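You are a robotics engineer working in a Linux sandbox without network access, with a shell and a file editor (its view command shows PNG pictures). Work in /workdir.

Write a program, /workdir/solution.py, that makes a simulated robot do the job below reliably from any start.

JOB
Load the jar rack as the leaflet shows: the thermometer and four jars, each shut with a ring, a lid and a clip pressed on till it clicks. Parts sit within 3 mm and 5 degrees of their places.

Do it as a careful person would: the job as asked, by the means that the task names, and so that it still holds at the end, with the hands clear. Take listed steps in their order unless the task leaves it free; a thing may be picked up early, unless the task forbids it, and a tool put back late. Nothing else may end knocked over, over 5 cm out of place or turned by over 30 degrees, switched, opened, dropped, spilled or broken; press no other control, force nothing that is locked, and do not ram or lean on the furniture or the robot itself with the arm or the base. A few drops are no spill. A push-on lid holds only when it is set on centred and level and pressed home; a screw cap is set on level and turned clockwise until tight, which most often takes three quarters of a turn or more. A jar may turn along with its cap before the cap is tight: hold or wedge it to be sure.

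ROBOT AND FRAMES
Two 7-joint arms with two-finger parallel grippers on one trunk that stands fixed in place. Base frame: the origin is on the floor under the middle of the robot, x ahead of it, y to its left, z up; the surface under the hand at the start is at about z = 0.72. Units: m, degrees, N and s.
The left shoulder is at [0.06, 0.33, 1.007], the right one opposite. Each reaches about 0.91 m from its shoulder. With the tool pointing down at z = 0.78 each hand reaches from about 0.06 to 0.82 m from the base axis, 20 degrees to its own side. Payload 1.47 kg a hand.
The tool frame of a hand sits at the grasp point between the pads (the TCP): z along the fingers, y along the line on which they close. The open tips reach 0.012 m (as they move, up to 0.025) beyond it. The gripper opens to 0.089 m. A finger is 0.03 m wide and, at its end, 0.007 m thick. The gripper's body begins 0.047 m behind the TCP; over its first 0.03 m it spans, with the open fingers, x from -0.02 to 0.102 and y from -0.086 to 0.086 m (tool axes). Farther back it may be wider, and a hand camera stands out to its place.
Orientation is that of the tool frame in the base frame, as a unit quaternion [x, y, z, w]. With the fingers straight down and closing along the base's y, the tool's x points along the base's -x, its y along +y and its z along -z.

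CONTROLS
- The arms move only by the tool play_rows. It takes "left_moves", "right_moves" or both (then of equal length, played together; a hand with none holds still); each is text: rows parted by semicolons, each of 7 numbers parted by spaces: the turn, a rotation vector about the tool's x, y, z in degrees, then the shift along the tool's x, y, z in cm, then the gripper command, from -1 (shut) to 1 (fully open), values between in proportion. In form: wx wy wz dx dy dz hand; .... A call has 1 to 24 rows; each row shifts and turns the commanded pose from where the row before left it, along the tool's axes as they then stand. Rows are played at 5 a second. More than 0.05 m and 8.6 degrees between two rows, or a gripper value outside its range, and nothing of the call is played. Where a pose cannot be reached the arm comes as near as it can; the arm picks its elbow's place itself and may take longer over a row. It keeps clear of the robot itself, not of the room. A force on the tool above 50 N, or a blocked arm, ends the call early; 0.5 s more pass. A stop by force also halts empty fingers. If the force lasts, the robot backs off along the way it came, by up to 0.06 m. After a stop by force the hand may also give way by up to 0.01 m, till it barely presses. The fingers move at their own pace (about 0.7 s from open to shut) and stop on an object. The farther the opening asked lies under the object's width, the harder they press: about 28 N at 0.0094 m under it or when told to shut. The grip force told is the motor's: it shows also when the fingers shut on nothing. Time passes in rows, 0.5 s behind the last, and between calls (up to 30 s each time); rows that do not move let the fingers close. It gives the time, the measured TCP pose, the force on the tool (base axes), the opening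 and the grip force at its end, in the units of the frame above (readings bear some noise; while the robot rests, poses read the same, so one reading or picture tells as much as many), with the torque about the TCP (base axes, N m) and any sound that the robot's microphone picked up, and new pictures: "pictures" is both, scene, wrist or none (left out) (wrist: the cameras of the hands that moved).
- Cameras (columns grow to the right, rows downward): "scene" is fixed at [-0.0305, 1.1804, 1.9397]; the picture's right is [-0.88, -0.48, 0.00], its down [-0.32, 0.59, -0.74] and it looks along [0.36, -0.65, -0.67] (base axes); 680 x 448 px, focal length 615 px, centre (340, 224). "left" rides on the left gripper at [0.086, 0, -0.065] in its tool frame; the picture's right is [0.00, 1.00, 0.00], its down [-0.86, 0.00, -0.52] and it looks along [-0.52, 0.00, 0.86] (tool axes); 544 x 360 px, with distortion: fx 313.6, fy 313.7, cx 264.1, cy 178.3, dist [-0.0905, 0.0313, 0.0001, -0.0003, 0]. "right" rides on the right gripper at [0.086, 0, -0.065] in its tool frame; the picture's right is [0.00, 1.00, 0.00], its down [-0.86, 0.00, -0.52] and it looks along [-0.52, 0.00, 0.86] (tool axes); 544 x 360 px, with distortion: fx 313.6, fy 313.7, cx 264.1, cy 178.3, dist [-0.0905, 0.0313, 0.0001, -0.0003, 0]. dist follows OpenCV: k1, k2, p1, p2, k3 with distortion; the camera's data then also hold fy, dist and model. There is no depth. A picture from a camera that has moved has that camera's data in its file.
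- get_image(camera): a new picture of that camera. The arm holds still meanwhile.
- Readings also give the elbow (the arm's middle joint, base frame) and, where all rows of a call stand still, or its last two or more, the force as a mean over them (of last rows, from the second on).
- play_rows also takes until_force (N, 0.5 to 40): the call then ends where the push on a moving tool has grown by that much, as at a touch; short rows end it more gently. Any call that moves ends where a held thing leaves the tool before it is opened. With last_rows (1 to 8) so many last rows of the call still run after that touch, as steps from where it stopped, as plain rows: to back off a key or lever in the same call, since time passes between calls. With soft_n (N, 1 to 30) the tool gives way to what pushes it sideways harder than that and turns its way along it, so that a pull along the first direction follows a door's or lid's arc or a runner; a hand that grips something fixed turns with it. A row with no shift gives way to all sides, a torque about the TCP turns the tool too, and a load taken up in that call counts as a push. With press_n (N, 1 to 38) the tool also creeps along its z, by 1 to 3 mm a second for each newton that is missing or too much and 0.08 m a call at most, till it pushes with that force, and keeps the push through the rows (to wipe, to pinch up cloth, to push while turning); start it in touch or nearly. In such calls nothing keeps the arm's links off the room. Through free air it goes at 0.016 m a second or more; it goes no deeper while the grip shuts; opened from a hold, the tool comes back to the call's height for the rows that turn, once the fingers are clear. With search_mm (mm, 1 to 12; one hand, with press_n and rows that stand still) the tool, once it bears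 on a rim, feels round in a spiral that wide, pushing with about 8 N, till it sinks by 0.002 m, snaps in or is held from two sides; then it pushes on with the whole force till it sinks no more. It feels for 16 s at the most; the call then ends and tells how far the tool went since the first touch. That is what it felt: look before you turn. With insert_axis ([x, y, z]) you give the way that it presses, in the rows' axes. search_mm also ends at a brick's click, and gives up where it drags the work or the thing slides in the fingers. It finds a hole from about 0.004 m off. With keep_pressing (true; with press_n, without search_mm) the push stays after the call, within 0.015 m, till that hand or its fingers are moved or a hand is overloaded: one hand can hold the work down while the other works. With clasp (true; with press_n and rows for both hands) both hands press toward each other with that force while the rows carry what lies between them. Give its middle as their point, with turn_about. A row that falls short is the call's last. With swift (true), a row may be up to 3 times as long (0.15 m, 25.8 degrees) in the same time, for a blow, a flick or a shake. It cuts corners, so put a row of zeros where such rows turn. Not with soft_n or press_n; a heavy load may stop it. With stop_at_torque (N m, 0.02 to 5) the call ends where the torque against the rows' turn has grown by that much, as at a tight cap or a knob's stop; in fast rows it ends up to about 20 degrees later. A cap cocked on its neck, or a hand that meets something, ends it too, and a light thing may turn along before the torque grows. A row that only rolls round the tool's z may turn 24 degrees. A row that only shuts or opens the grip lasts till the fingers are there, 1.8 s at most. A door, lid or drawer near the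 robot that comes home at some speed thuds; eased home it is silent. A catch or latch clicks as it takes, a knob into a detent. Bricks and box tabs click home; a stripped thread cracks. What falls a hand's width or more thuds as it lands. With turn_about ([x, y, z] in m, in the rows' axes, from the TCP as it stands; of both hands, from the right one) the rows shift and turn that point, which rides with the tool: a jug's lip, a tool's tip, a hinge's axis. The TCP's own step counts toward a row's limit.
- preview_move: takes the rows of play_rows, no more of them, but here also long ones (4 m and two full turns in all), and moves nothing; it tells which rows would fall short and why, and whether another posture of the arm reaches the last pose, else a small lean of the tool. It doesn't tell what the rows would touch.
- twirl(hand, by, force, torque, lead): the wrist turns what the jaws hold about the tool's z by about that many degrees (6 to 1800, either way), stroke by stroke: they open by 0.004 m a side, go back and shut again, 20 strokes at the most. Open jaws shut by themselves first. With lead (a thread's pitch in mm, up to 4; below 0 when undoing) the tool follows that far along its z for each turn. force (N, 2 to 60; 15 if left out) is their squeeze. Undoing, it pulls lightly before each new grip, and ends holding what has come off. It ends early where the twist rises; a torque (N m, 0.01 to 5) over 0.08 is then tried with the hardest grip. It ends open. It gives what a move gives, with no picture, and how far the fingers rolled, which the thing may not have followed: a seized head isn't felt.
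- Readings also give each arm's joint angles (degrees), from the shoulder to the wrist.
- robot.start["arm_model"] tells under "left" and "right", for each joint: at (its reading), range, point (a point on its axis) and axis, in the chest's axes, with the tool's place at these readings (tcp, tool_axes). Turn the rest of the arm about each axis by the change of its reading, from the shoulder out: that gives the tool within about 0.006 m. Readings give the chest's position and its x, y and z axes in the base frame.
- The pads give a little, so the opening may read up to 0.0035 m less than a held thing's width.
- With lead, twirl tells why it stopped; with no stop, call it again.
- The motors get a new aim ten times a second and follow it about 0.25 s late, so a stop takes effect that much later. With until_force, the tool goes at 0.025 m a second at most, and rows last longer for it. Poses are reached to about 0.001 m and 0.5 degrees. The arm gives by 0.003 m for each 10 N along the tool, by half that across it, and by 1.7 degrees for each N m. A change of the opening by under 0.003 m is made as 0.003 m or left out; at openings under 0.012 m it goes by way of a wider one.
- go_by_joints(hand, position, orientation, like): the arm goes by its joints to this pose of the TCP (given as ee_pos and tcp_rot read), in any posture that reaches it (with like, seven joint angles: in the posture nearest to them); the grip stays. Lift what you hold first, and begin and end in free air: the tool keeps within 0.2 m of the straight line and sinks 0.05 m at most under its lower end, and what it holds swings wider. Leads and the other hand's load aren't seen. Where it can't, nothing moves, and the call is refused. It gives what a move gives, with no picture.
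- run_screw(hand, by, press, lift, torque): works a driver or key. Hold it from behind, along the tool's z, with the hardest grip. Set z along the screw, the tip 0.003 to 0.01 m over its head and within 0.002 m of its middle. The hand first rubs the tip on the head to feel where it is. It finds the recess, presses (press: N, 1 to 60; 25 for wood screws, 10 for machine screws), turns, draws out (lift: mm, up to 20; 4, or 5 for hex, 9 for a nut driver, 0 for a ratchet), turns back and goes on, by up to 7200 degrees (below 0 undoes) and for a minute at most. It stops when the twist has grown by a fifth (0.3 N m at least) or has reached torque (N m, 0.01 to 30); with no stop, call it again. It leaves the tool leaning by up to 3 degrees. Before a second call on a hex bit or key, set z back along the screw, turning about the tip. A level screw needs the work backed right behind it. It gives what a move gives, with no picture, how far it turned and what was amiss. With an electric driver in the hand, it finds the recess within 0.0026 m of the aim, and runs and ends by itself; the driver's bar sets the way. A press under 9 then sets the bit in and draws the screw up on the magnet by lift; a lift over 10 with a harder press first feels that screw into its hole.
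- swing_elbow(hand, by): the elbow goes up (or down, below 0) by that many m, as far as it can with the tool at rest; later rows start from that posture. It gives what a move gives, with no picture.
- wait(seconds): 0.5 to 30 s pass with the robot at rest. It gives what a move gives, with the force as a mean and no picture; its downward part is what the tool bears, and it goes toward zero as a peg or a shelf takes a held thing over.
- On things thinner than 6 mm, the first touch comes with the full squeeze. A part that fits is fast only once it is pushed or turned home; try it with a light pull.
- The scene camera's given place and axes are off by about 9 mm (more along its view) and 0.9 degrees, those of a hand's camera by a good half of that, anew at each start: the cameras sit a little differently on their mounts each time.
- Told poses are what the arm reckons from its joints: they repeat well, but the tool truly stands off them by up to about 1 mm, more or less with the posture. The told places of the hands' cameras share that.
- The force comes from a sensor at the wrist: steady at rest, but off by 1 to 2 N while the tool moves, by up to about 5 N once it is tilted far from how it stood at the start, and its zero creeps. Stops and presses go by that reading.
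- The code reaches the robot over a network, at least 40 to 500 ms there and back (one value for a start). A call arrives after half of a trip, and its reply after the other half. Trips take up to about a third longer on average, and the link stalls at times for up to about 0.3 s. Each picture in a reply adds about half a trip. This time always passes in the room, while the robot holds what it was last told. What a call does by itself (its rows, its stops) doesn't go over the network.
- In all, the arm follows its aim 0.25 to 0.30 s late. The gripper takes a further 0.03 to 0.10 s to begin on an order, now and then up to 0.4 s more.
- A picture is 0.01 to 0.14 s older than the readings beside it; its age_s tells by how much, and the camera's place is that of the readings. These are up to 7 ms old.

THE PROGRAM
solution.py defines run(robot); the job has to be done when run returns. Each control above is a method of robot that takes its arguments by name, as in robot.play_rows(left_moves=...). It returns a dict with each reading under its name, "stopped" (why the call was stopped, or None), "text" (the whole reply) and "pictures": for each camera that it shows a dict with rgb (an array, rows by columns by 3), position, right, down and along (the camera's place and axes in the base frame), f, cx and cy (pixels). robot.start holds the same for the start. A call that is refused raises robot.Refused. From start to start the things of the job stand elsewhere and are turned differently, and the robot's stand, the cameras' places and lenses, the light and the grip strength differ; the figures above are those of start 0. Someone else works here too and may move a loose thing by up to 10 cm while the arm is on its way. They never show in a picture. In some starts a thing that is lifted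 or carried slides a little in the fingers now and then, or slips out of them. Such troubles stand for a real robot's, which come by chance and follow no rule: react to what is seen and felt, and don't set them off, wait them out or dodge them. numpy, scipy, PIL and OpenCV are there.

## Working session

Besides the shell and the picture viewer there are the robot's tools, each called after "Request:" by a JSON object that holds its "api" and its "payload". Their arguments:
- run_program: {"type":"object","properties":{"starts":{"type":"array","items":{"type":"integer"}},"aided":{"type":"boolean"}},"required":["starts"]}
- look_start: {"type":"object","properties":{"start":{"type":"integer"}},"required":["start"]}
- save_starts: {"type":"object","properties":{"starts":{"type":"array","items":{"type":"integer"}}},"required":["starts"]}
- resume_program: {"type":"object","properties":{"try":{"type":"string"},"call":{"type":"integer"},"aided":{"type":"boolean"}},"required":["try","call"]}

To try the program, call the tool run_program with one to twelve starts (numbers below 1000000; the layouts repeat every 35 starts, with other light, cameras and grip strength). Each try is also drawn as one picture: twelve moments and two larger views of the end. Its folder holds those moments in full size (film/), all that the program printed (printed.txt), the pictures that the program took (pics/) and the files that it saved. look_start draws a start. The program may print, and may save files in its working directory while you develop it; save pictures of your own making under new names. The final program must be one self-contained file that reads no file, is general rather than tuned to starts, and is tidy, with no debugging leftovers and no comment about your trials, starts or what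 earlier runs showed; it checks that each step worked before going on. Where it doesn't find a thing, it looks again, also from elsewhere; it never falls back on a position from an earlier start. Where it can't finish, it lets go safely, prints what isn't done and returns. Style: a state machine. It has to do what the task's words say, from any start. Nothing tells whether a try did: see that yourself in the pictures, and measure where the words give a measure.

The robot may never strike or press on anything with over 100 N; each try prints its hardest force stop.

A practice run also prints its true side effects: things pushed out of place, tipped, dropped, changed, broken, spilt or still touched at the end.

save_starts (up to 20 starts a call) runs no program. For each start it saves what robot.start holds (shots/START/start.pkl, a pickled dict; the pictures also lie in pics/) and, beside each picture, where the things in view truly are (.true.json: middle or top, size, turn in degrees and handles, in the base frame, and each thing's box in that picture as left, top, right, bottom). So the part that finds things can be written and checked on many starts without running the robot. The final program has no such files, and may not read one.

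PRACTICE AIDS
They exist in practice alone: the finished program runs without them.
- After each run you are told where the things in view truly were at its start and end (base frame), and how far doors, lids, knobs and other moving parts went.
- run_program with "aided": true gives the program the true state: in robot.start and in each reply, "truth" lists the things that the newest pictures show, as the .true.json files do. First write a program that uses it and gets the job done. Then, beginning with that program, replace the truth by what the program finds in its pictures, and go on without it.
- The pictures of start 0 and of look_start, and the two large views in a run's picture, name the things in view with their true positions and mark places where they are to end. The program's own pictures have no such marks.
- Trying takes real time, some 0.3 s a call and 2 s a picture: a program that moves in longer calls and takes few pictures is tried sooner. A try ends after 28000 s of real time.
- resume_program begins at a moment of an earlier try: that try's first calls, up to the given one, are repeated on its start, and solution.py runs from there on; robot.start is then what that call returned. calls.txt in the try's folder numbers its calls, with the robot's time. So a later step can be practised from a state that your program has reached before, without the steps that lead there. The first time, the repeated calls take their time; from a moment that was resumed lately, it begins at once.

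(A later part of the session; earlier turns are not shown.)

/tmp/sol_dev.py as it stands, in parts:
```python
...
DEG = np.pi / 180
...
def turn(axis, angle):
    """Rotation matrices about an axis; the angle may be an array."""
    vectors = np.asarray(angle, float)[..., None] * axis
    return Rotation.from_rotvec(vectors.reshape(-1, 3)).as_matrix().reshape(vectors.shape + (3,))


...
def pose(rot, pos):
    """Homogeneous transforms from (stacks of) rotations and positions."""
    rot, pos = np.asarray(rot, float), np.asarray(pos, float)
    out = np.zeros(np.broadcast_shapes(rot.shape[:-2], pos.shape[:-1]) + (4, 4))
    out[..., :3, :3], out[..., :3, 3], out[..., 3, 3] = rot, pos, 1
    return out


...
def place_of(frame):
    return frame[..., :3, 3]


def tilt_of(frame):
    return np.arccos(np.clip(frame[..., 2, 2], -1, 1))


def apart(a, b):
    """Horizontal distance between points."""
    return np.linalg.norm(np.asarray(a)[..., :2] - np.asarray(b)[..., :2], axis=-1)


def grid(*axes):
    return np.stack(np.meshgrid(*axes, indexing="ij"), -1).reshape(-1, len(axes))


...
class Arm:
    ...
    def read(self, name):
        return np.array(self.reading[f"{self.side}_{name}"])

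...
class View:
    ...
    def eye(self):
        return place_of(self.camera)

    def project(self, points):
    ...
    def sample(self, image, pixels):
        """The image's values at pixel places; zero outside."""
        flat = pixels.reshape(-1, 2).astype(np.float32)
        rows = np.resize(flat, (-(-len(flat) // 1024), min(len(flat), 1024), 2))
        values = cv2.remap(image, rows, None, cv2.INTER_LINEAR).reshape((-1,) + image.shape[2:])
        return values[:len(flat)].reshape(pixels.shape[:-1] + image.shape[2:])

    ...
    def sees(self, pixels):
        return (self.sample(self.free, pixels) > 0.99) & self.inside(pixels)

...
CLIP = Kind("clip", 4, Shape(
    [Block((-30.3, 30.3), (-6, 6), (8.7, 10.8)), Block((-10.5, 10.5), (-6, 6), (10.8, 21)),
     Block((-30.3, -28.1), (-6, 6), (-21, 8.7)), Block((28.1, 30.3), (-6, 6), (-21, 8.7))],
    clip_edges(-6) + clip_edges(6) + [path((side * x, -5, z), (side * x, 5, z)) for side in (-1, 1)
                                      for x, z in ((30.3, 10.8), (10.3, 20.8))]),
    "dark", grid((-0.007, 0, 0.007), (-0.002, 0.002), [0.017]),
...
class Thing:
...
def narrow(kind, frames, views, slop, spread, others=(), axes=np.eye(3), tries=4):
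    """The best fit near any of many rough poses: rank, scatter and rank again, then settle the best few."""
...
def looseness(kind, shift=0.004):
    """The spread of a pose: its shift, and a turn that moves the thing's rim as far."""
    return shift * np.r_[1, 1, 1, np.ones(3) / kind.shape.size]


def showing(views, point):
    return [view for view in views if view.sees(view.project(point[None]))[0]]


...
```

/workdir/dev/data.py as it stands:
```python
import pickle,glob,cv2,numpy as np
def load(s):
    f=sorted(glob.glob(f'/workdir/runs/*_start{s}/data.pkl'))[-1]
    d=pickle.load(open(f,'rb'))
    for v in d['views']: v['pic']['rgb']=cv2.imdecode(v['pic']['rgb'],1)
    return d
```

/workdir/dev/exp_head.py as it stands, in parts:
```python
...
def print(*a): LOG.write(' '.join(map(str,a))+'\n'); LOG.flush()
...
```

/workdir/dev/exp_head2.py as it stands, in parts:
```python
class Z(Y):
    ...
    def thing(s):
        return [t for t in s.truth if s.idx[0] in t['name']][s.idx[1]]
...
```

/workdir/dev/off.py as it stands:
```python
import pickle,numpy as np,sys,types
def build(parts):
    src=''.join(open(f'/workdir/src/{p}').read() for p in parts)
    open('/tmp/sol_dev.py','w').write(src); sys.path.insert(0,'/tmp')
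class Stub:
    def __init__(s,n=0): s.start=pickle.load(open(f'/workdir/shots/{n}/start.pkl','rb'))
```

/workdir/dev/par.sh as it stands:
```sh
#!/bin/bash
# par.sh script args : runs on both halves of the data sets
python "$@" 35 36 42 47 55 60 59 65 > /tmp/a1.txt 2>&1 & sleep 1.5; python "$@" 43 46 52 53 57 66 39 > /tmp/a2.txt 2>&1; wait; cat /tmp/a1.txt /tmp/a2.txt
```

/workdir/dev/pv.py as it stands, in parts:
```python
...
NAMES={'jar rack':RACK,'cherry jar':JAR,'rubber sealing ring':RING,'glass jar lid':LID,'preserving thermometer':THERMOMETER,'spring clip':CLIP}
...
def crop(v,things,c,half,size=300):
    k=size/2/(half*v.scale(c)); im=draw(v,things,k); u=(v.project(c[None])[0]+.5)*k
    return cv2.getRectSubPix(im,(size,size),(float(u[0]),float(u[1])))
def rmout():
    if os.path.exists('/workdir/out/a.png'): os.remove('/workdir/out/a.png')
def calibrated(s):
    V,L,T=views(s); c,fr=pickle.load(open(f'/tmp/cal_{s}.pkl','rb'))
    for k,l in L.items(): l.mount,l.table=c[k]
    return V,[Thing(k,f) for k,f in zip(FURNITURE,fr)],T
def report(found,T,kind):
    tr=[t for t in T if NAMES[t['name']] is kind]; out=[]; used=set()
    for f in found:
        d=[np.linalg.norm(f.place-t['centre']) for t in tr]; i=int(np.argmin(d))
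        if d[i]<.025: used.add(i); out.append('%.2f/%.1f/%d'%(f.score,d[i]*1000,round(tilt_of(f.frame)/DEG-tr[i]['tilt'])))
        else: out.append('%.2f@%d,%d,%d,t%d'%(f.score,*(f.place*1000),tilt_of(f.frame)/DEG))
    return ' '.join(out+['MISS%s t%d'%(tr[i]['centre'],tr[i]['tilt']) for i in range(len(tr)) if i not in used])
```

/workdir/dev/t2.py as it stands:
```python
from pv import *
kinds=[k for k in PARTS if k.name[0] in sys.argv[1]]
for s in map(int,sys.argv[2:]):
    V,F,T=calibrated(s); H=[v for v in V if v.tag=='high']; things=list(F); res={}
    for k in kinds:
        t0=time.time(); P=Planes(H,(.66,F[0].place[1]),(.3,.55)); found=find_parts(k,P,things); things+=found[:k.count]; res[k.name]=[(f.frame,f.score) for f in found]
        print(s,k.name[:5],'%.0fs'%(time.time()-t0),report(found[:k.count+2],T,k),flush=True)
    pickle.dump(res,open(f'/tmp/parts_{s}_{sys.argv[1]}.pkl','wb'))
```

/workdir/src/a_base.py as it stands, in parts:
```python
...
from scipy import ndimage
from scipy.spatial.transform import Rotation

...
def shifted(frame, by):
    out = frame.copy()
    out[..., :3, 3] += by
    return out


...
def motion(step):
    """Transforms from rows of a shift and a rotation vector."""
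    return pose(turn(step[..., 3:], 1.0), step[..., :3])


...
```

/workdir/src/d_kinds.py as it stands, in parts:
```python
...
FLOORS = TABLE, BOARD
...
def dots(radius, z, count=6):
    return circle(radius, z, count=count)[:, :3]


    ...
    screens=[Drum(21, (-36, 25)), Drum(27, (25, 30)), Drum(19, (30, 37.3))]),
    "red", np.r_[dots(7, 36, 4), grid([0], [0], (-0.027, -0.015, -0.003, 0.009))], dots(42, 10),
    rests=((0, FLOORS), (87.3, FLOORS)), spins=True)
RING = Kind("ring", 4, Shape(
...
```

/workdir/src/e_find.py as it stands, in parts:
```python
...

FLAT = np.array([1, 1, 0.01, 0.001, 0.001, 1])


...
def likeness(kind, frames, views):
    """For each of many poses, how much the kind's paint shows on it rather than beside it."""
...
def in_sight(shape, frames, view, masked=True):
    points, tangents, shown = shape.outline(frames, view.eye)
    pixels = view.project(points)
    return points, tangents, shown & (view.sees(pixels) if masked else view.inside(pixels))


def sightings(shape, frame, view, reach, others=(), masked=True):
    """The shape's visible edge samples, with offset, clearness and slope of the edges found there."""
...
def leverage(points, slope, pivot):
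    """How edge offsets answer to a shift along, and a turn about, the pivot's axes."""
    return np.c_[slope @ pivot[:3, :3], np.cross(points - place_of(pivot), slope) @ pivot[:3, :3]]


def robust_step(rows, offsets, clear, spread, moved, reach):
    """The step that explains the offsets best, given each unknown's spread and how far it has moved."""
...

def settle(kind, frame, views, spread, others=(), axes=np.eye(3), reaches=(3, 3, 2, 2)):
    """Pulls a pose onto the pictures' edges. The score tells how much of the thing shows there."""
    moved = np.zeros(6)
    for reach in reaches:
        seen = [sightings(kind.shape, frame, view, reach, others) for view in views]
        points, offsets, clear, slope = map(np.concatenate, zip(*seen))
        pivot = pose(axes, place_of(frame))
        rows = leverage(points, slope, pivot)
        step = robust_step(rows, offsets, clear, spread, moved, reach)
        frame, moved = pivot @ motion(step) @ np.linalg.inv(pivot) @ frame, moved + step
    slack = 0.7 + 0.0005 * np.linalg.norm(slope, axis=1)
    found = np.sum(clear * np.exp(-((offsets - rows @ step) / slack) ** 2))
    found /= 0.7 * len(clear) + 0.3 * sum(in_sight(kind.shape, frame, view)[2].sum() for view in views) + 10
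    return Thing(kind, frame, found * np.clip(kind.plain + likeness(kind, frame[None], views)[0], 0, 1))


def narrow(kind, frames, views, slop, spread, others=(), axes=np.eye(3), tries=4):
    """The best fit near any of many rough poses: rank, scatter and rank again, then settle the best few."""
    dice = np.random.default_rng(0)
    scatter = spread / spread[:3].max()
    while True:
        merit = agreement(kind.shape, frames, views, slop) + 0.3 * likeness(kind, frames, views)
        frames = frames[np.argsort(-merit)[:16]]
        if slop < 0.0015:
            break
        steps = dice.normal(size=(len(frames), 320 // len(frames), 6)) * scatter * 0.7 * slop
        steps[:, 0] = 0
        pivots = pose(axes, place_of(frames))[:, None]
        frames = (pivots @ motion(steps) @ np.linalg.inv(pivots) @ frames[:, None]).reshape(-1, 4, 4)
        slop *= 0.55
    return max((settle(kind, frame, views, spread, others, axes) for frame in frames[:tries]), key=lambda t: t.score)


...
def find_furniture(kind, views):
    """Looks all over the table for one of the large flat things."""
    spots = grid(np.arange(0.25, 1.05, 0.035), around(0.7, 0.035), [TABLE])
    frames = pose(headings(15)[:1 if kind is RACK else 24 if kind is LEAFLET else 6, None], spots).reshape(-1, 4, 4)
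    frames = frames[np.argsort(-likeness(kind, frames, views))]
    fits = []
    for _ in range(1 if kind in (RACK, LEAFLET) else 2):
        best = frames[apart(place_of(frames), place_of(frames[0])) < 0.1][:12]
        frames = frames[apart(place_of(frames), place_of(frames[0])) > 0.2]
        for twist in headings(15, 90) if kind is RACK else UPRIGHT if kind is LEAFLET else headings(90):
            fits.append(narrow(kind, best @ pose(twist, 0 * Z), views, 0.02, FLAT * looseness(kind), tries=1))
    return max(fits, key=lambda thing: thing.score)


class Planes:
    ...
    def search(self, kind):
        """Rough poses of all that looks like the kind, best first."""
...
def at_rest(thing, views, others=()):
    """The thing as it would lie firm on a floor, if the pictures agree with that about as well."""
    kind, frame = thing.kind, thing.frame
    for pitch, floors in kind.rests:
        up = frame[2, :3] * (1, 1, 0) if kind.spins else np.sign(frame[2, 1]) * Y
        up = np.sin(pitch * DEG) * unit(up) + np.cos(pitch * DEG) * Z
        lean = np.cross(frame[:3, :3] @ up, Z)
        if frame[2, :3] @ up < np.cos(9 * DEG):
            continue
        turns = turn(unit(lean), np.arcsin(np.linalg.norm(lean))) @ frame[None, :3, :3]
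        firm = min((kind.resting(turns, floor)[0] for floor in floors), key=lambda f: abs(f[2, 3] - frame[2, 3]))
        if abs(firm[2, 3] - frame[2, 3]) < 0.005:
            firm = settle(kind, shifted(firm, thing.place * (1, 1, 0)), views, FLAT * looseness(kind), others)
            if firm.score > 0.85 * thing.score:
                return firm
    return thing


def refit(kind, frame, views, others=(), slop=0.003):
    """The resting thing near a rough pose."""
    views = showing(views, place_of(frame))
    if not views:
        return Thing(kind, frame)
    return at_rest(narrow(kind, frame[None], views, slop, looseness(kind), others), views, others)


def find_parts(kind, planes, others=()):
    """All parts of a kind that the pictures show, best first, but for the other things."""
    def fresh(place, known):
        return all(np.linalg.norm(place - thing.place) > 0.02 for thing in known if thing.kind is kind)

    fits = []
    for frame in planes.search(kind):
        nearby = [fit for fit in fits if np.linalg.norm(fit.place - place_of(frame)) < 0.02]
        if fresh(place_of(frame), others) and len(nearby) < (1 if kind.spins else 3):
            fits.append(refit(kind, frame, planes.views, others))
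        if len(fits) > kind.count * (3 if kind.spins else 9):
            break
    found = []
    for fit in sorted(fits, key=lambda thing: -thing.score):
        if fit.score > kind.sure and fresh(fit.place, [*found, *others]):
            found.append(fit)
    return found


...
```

```bash
cd /workdir; python - <<'E'
p='src/e_find.py'; s=open(p).read()
old=s[s.index('    fits = []\n    for frame in planes.search'):s.index('    found = []\n    for fit')]
s=s.replace(old,'''    fits = []
    for frame in planes.search(kind):
        away = np.array([np.linalg.norm(fit.place - place_of(frame)) for fit in fits])
        taken = any(gap < 0.045 and fit.score > 0.5 for gap, fit in zip(away, fits)) and kind.spins
        if fresh(place_of(frame), others) and not taken and np.sum(away < 0.02) < 3:
            fits.append(refit(kind, frame, planes.views, others))
        if len(fits) > kind.count * (4 if kind.spins else 9):
            break
''')
open(p,'w').write(s)
p='src/d_kinds.py'; s=open(p).read()
s=s.replace('''np.r_[dots(7, 36, 4), grid([0], [0], (-0.027, -0.015, -0.003, 0.009))], dots(42, 10),
    rests=((0, FLOORS), (87.3, FLOORS)), spins=True)''','''np.r_[dots(7, 36, 4), dots(9, -22, 3), dots(9, -8, 3), dots(9, 6, 3)], dots(45, 10),
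    rests=((0, FLOORS), (87.3, FLOORS)), spins=True, plain=0.4)''')
open(p,'w').write(s)
E
cd dev; sed -i "s/v.tag=='high'/v.tag==sys.argv[2]/; s/sys.argv\[2:\]/sys.argv[3:]/; s/{sys.argv\[1\]}/{sys.argv[1]}{sys.argv[2]}/" t2.py; ./par.sh t2.py j high | sort -k2,2 -s;  ./par.sh t2.py jlc low | sort -k2,2 -s
```

```text
35 jar 6s 0.75/0.3/0 0.74/0.2/0 0.71/0.3/0 0.66/0.2/0
36 jar 6s 0.72/0.5/0 0.71/0.7/0 0.58/0.8/0 0.43/1.4/0
42 jar 6s 0.70/0.8/0 0.68/0.9/0 0.65/0.7/0 0.65/1.3/0
47 jar 6s 0.62/0.4/0 0.55/0.7/0 0.53/0.4/0 MISS[0.815, 0.255, 0.746] t87
55 jar 6s 0.62/1.2/0 0.61/1.4/0 0.51/1.5/0 0.50/1.8/0
60 jar 6s 0.67/1.2/0 0.57/1.4/0 0.54/1.5/0 0.47/1.4/0
59 jar 6s 0.72/1.2/0 0.62/1.0/0 0.61/1.0/0 0.59/1.3/0
65 jar 7s 0.74/0.6/0 0.72/0.7/0 0.69/0.6/0 0.64/0.6/0
43 jar 8s 0.59/0.4/0 0.53/0.6/0 0.50/0.9/0 0.39/1.1/0
46 jar 7s 0.65/0.9/0 0.64/0.7/0 0.52/1.1/0 0.45/1.4/0
52 jar 6s 0.64/0.2/0 0.58/0.3/0 0.56/0.5/0 MISS[0.869, 0.402, 0.745] t87
53 jar 7s 0.67/0.6/0 0.64/0.6/0 0.63/0.4/0 0.39/0.7/0
57 jar 7s 0.75/0.7/0 0.72/0.6/0 0.63/0.7/0 0.31/5.9/7
66 jar 7s 0.72/0.3/0 0.67/0.6/0 0.66/0.6/0 0.34/1.0/0
39 jar 6s 0.76/1.3/0 0.71/1.3/0 0.68/1.2/0 0.67/1.1/0
35 clip 12s 0.63@512,-410,731,t80 0.62/0.9/0 0.55/4.9/-23 0.50@751,-205,730,t88
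36 clip 12s 0.69@650,-207,733,t90 0.64/1.3/0 0.62@573,-350,734,t89 0.47/2.7/0 0.37@629,-207,741,t141 0.30@743,-313,723,t85
42 clip 13s 0.74/0.7/0 0.70/1.9/0 0.65@653,295,752,t0 0.60@605,295,752,t0
47 clip 11s 0.53/0.4/0 0.51@517,-423,725,t90 0.51@744,-337,734,t90 0.41@805,240,734,t6 0.39/4.1/-27 0.32@810,269,735,t75
55 clip 12s 0.70@719,-329,735,t90 0.69/2.3/0 0.68@739,-238,734,t90 0.64/1.4/0 0.39@740,357,721,t91 0.37@743,-104,725,t93
60 clip 12s 0.66@745,-180,734,t90 0.65@756,-103,733,t90 0.62/2.7/-17 0.61/0.9/0 0.34@808,473,744,t13 0.31@741,480,733,t90
59 clip 14s 0.64/1.5/0 0.62@556,323,734,t90 0.61@657,211,734,t90 0.51/3.0/-7 0.44@575,315,747,t151 0.35/21.8/57
65 clip 13s 0.69@626,359,731,t89 0.63/1.0/0 0.61@559,168,734,t89 0.58/2.8/0 0.37@645,354,744,t149 0.32@559,107,723,t102
43 clip 11s 0.64/0.9/-2 0.58/1.0/0 0.31@753,-109,737,t10 0.30@711,146,738,t12
46 clip 11s 0.66/0.8/0 0.63/1.3/0 0.61@772,-295,737,t93 0.52@574,-292,734,t89 0.43/20.7/64 0.36@584,508,736,t7
52 clip 13s 0.68/1.3/0 0.60@789,-185,734,t90 0.54@697,-244,752,t0 0.49/1.3/0 0.32/24.0/75
53 clip 12s 0.77/2.5/-2 0.64@754,-374,734,t90 0.64@739,-279,734,t90 0.61/1.3/0 0.36/21.6/48 0.35@804,371,741,t0
57 clip 13s 0.67@767,-314,729,t89 0.61/2.3/0 0.56@716,-235,731,t79 0.53/1.9/0 0.42@815,209,756,t7 0.38@796,227,731,t97
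66 clip 11s 0.62@757,-268,734,t90 0.61/2.8/2 0.60/2.1/-4 0.52@746,-192,734,t89 0.34@805,471,754,t10 0.33@803,445,742,t161
39 clip 12s 0.73/1.8/0 0.71@718,-443,737,t121 0.58/1.2/0 0.52@759,-259,731,t87 0.33@741,-202,725,t93 0.31@729,-465,740,t139
35 jar 10s 0.74/0.5/0 0.62/0.4/0 0.59/0.5/0 MISS[0.707, 0.337, 0.769] t0
36 jar 9s 0.72/0.4/0 0.65/0.6/0 0.58/0.5/0 0.47/0.8/0
42 jar 10s 0.78/0.5/0 0.58/1.0/0 0.58/0.8/0 0.56/0.6/0
47 jar 9s 0.79/0.5/0 0.47/0.7/0 0.46/0.4/0 MISS[0.815, 0.255, 0.746] t87
55 jar 9s 0.70/0.6/0 0.59/0.4/0 0.58/0.6/0 0.56/1.0/0
60 jar 10s 0.85/1.0/0 0.56/3.8/5 0.34/3.3/0 MISS[0.667, 0.412, 0.769] t0
59 jar 11s 0.75/0.9/0 0.60/0.6/0 0.57/1.0/0 0.51/0.6/0
65 jar 10s 0.84/0.4/0 0.73/0.5/0 0.67/0.5/0 0.65/0.5/0
43 jar 9s 0.64/0.6/0 0.47/0.5/0 0.38/0.9/0 0.38/0.6/0
46 jar 9s 0.73/0.9/0 0.52/0.9/0 0.50/1.2/0 0.34/3.9/0
52 jar 10s 0.66/0.8/0 0.65/0.2/0 0.60/0.4/0 0.36/3.7/1
53 jar 10s 0.65/0.6/0 0.54/0.7/0 0.48/5.7/5 0.37/0.5/0
57 jar 10s 0.72/0.9/0 0.65/0.6/0 MISS[0.687, 0.235, 0.769] t0 MISS[0.825, 0.226, 0.745] t87
66 jar 10s 0.68/0.2/0 0.57/0.2/0 0.54/0.6/0 MISS[0.813, 0.458, 0.745] t87
39 jar 10s 0.78/1.2/0 0.69/1.1/0 0.61/0.9/0 0.55/1.3/0
35 lid 4s 0.65/0.8/0 0.64/0.6/0 0.60/0.4/0 0.58/0.6/0
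36 lid 4s 0.64/3.2/1 0.64/2.1/-1 0.61/2.3/0 0.48/2.0/0
42 lid 5s 0.69/0.8/-1 0.68/0.9/0 0.66/1.2/0 0.65/1.1/0
47 lid 4s 0.58/0.7/0 0.57/0.6/0 0.57/0.7/0 0.54/0.6/0
55 lid 4s 0.69/1.8/-2 0.68/1.6/0 0.57/1.9/0 0.56/1.7/0
60 lid 4s 0.67/1.3/0 0.60/1.2/0 0.59/1.2/0 0.58/1.1/0
59 lid 5s 0.56/1.3/0 0.53/0.7/0 0.52/0.5/0 0.51/1.3/0
65 lid 5s 0.59/2.1/0 0.55/2.3/0 0.52/1.0/0 0.37/2.7/0
43 lid 4s 0.67/0.2/0 0.66/0.3/0 0.64/0.2/0 0.63/0.2/0
46 lid 4s 0.59/0.8/0 0.58/1.1/0 0.54/1.2/0 0.52/1.1/0
52 lid 4s 0.60/1.0/-1 0.54/1.2/0 0.54/1.1/0 0.49/2.6/2
53 lid 4s 0.71/1.9/-1 0.62/2.9/1 0.61/2.3/2 0.61/2.4/1
57 lid 4s 0.62/3.0/0 0.62/3.0/1 0.62/1.4/0 0.61/3.0/1
66 lid 4s 0.58/1.7/0 0.58/1.3/0 0.57/1.4/0 0.52/1.4/0
39 lid 4s 0.69/1.4/0 0.65/1.2/0 0.62/1.1/0 0.60/1.2/0
```

```bash
cd /workdir/dev; cat > t7.py <<'E'
from pv import *
rmout(); ims=[]
for s,tl in ((35,110),(47,110),(60,108),(59,88),(53,105)):
    V,F,T=calibrated(s); H=[v for v in V if v.tag=='low']
    t=[t for t in T if NAMES[t['name']] is CLIP and t['tilt']==tl][0]; c=np.array(t['centre']); S=showing(H,c)
    S.sort(key=lambda v:apart(v.eye,c)); S=S[:4]
    fr=pickle.load(open(f'/tmp/parts_{s}_jlclow.pkl','rb'))['clip']; f0=min(fr,key=lambda f:np.linalg.norm(place_of(f[0])-c))[0]
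    out=[]
    for p in (70,80,90,100,110,120):
        R=turn(f0[:3,0],(p*DEG-tilt_of(f0))*np.sign(f0[2,1]))@f0[:3,:3]
        f=narrow(CLIP,pose(R,c)[None],S,.002,looseness(CLIP)*[1,1,1,.2,.2,1],F); out.append(f)
    print(s,t['yaw'],[(round(tilt_of(f.frame)/DEG),round(float(f.score),2),round(1000*float(np.linalg.norm(f.place-c)),1)) for f in out])
    f=min(out,key=lambda f:abs(tilt_of(f.frame)/DEG-tl))
    for v in (S+S)[:3]: ims+=[crop(v,[],c,.045,260),crop(v,[f],c,.045,260)]
cv2.imwrite('/workdir/out/a.png',np.vstack([np.hstack(ims[i:i+6]) for i in range(0,len(ims),6)]))
E
python t7.py
```

```text
35 88.0 [(69, 0.38, 2.0), (85, 0.51, 4.9), (88, 0.55, 4.8), (105, 0.67, 2.2), (109, 0.71, 1.9), (116, 0.56, 0.9)]
47 -95.0 [(72, 0.34, 4.3), (81, 0.36, 3.1), (88, 0.35, 3.1), (100, 0.4, 5.6), (110, 0.27, 1.8), (119, 0.24, 2.8)]
60 5.0 [(71, 0.45, 4.6), (83, 0.49, 3.9), (91, 0.64, 1.9), (97, 0.54, 2.0), (108, 0.59, 3.5), (117, 0.5, 2.8)]
59 -82.0 [(72, 0.48, 3.4), (83, 0.58, 1.8), (90, 0.62, 1.3), (97, 0.54, 2.0), (110, 0.48, 4.4), (118, 0.45, 3.3)]
53 -135.0 [(73, 0.45, 3.0), (82, 0.49, 2.5), (93, 0.55, 2.6), (102, 0.77, 2.5), (106, 0.75, 2.2), (116, 0.47, 1.3)]
```

View /workdir/out/a.png

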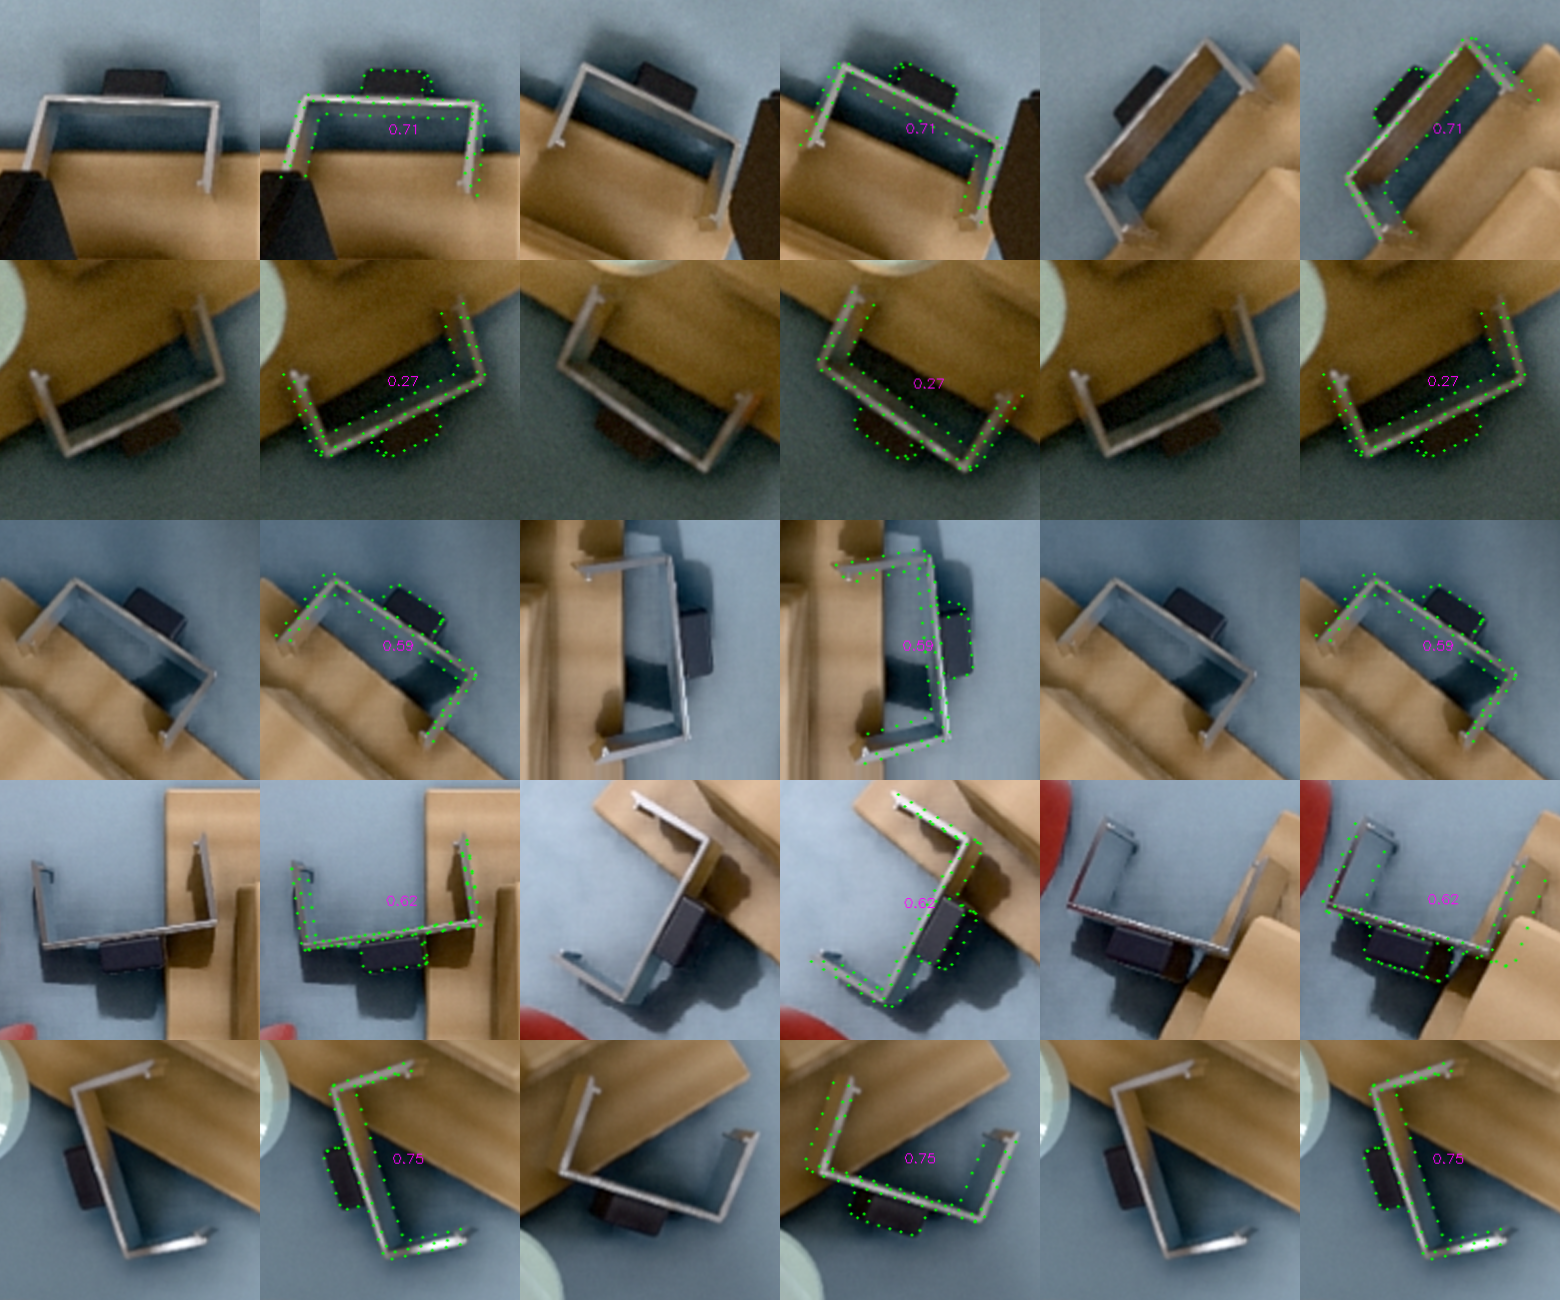

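```bash
cd /workdir; python - <<'E'
p='src/e_find.py'; s=open(p).read()
old=s[s.index('def settle('):s.index('def narrow(')]
s=s.replace(old,'''def settle(kind, frame, views, spread, others=(), axes=np.eye(3), reaches=(3, 3, 2, 2)):
    """Pulls a pose onto the pictures' edges; each picture may be off a little. The score tells how much shows there."""
    spread = np.r_[spread, np.full(3 * len(views), VIEW_ERROR * (len(views) > 1) + 1e-6)]
    moved = np.zeros(len(spread))
    for reach in reaches:
        seen = [sightings(kind.shape, shifted(frame, nudge), view, reach, others)
                for view, nudge in zip(views, moved[6:].reshape(-1, 3))]
        points, offsets, clear, slope = map(np.concatenate, zip(*seen))
        pivot = pose(axes, place_of(frame))
        rows = np.c_[leverage(points, slope, pivot), block_diag(*[sighting[3] for sighting in seen])]
        step = robust_step(rows, offsets, clear, spread, moved, reach)
        frame, moved = pivot @ motion(step[:6]) @ np.linalg.inv(pivot) @ frame, moved + step
    slack = 0.5 + 0.0003 * np.linalg.norm(slope, axis=1)
    found = np.sum(clear * np.exp(-((offsets - rows @ step) / slack) ** 2))
    found /= 0.7 * len(clear) + 0.3 * sum(in_sight(kind.shape, frame, view)[2].sum() for view in views) + 10
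    return Thing(kind, frame, found * np.clip(kind.plain + likeness(kind, frame[None], views)[0], 0, 1))


''')
s=s.replace("FLAT = np.array([1, 1, 0.01, 0.001, 0.001, 1])\n","FLAT = np.array([1, 1, 0.001, 0.001, 0.001, 1])\nVIEW_ERROR = 0.0003\n")
old=s[s.index('def refit('):s.index('def find_parts(')]
s=s.replace(old,'''def refit(kind, frame, views, others=(), slop=0.003, tips=(0,)):
    """The resting thing near a rough pose, which is also tried tipped about its x by each of the angles."""
    views = showing(views, place_of(frame))
    if not views:
        return Thing(kind, frame)
    fits = [narrow(kind, frame @ pose(turn(X, [tip]), 0 * Z), views, slop, looseness(kind), others, tries=2)
            for tip in tips]
    return at_rest(max(fits, key=lambda thing: thing.score), views, others)


''')
s=s.replace("np.cos(9 * DEG):","np.cos(7 * DEG):").replace("firm.score > 0.85 * thing.score","firm.score > 0.9 * thing.score")
open(p,'w').write(s)
p='src/a_base.py'; s=open(p).read()
s=s.replace("from scipy.spatial.transform","from scipy.linalg import block_diag\nfrom scipy.spatial.transform")
open(p,'w').write(s)
E
cd dev; cat > t8.py <<'E'
from pv import *
for s in map(int,sys.argv[1:]):
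    V,F,T=calibrated(s); H=[v for v in V if v.tag=='low']; out=[]
    for f0,sc in pickle.load(open(f'/tmp/parts_{s}_jlclow.pkl','rb'))['clip'][:5]:
        c=place_of(f0); S=showing(H,c); S.sort(key=lambda v:apart(v.eye,c)); S=S[:4]
        f=refit(CLIP,f0,S,F,tips=np.array([0,-12,12,-24,24])*DEG); out.append(f)
    print(s,report(out,T,CLIP))
E
./par.sh t8.py
```

```text
35 0.57@512,-410,730,t80 0.59/0.9/0 0.67/2.1/-2 0.48@751,-205,729,t88
36 0.58@650,-207,734,t90 0.58/1.4/0 0.70@573,-350,733,t85 0.44/2.8/-1 0.33@630,-202,743,t140
42 0.67/0.7/0 0.67/1.4/-2 0.54@653,295,752,t0 0.49@605,295,752,t0
47 0.46/0.5/0 0.49@517,-424,724,t94 0.44@744,-337,734,t90 0.37@805,240,734,t6 0.35/5.0/-27
55 0.63@719,-329,734,t89 0.62/2.3/0 0.64@739,-238,734,t89 0.58/1.4/0 0.38@740,357,719,t91
60 0.64@745,-180,734,t90 0.61@756,-102,733,t91 0.62/1.9/-1 0.57/0.9/0 0.33@807,473,745,t12
59 0.63/2.4/-1 0.58@556,323,734,t90 0.64@658,211,733,t90 0.62/1.8/0 0.38@575,315,747,t151
65 0.62@626,359,731,t90 0.62/3.1/-9 0.55@559,168,734,t89 0.59/2.3/0 0.35@642,354,749,t174
43 0.58/1.0/-2 0.53/1.0/-1 0.32@754,-110,730,t15 0.25@708,146,737,t26
46 0.58/0.8/0 0.58/1.4/0 0.54@772,-293,736,t122 0.44@575,-292,735,t89 0.38/23.5/68
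52 0.61/1.2/0 0.55@789,-185,734,t89 0.49@697,-244,752,t0 0.46/1.2/0 0.29/21.4/82
53 0.74/2.4/-3 0.61@754,-373,734,t90 0.58@739,-279,734,t90 0.60/2.0/-2 0.37/20.4/1
57 0.61@766,-313,730,t91 0.58/2.2/0 0.54@716,-234,734,t90 0.57/2.7/-1 0.34@814,209,757,t9
66 0.55@757,-269,734,t90 0.49/1.6/0 0.54/2.2/-4 0.52@746,-192,734,t89 0.37@805,474,753,t10
39 0.73/1.8/0 0.66@718,-443,736,t121 0.47/1.5/6 0.49@757,-259,731,t107 0.25@739,-202,723,t90
```

```bash
cd /workdir/dev; python - <<'E'
from pv import *
rmout(); ims=[]
for s in (36,42,47,55,60,59,46,52,39):
    V,F,T=calibrated(s); H=[v for v in V if v.tag=='high']
    xs=np.arange(1.1,.15,-.003); ys=np.arange(.8,-.8,-.003); P=grid(xs,ys,[.725]).reshape(len(xs),len(ys),3)
    best=np.zeros(P.shape[:2]); im=np.zeros(P.shape)
    for v in H:
        u=v.project(P); w=v.sees(u)/(apart(P,v.eye)+.05); m=w>best; im[m]=(v.sample(v.smooth,u)*110/np.median(v.smooth))[m]; best=np.maximum(best,w)
    im=np.clip(im,0,255).astype(np.uint8)[...,::-1].copy(); cv2.putText(im,str(s),(5,20),0,.6,(0,255,255),2); ims.append(im)
cv2.imwrite('/workdir/out/a.png',np.vstack([np.hstack(ims[i:i+3]) for i in range(0,9,3)]))
E
```

```text
(no output)
```

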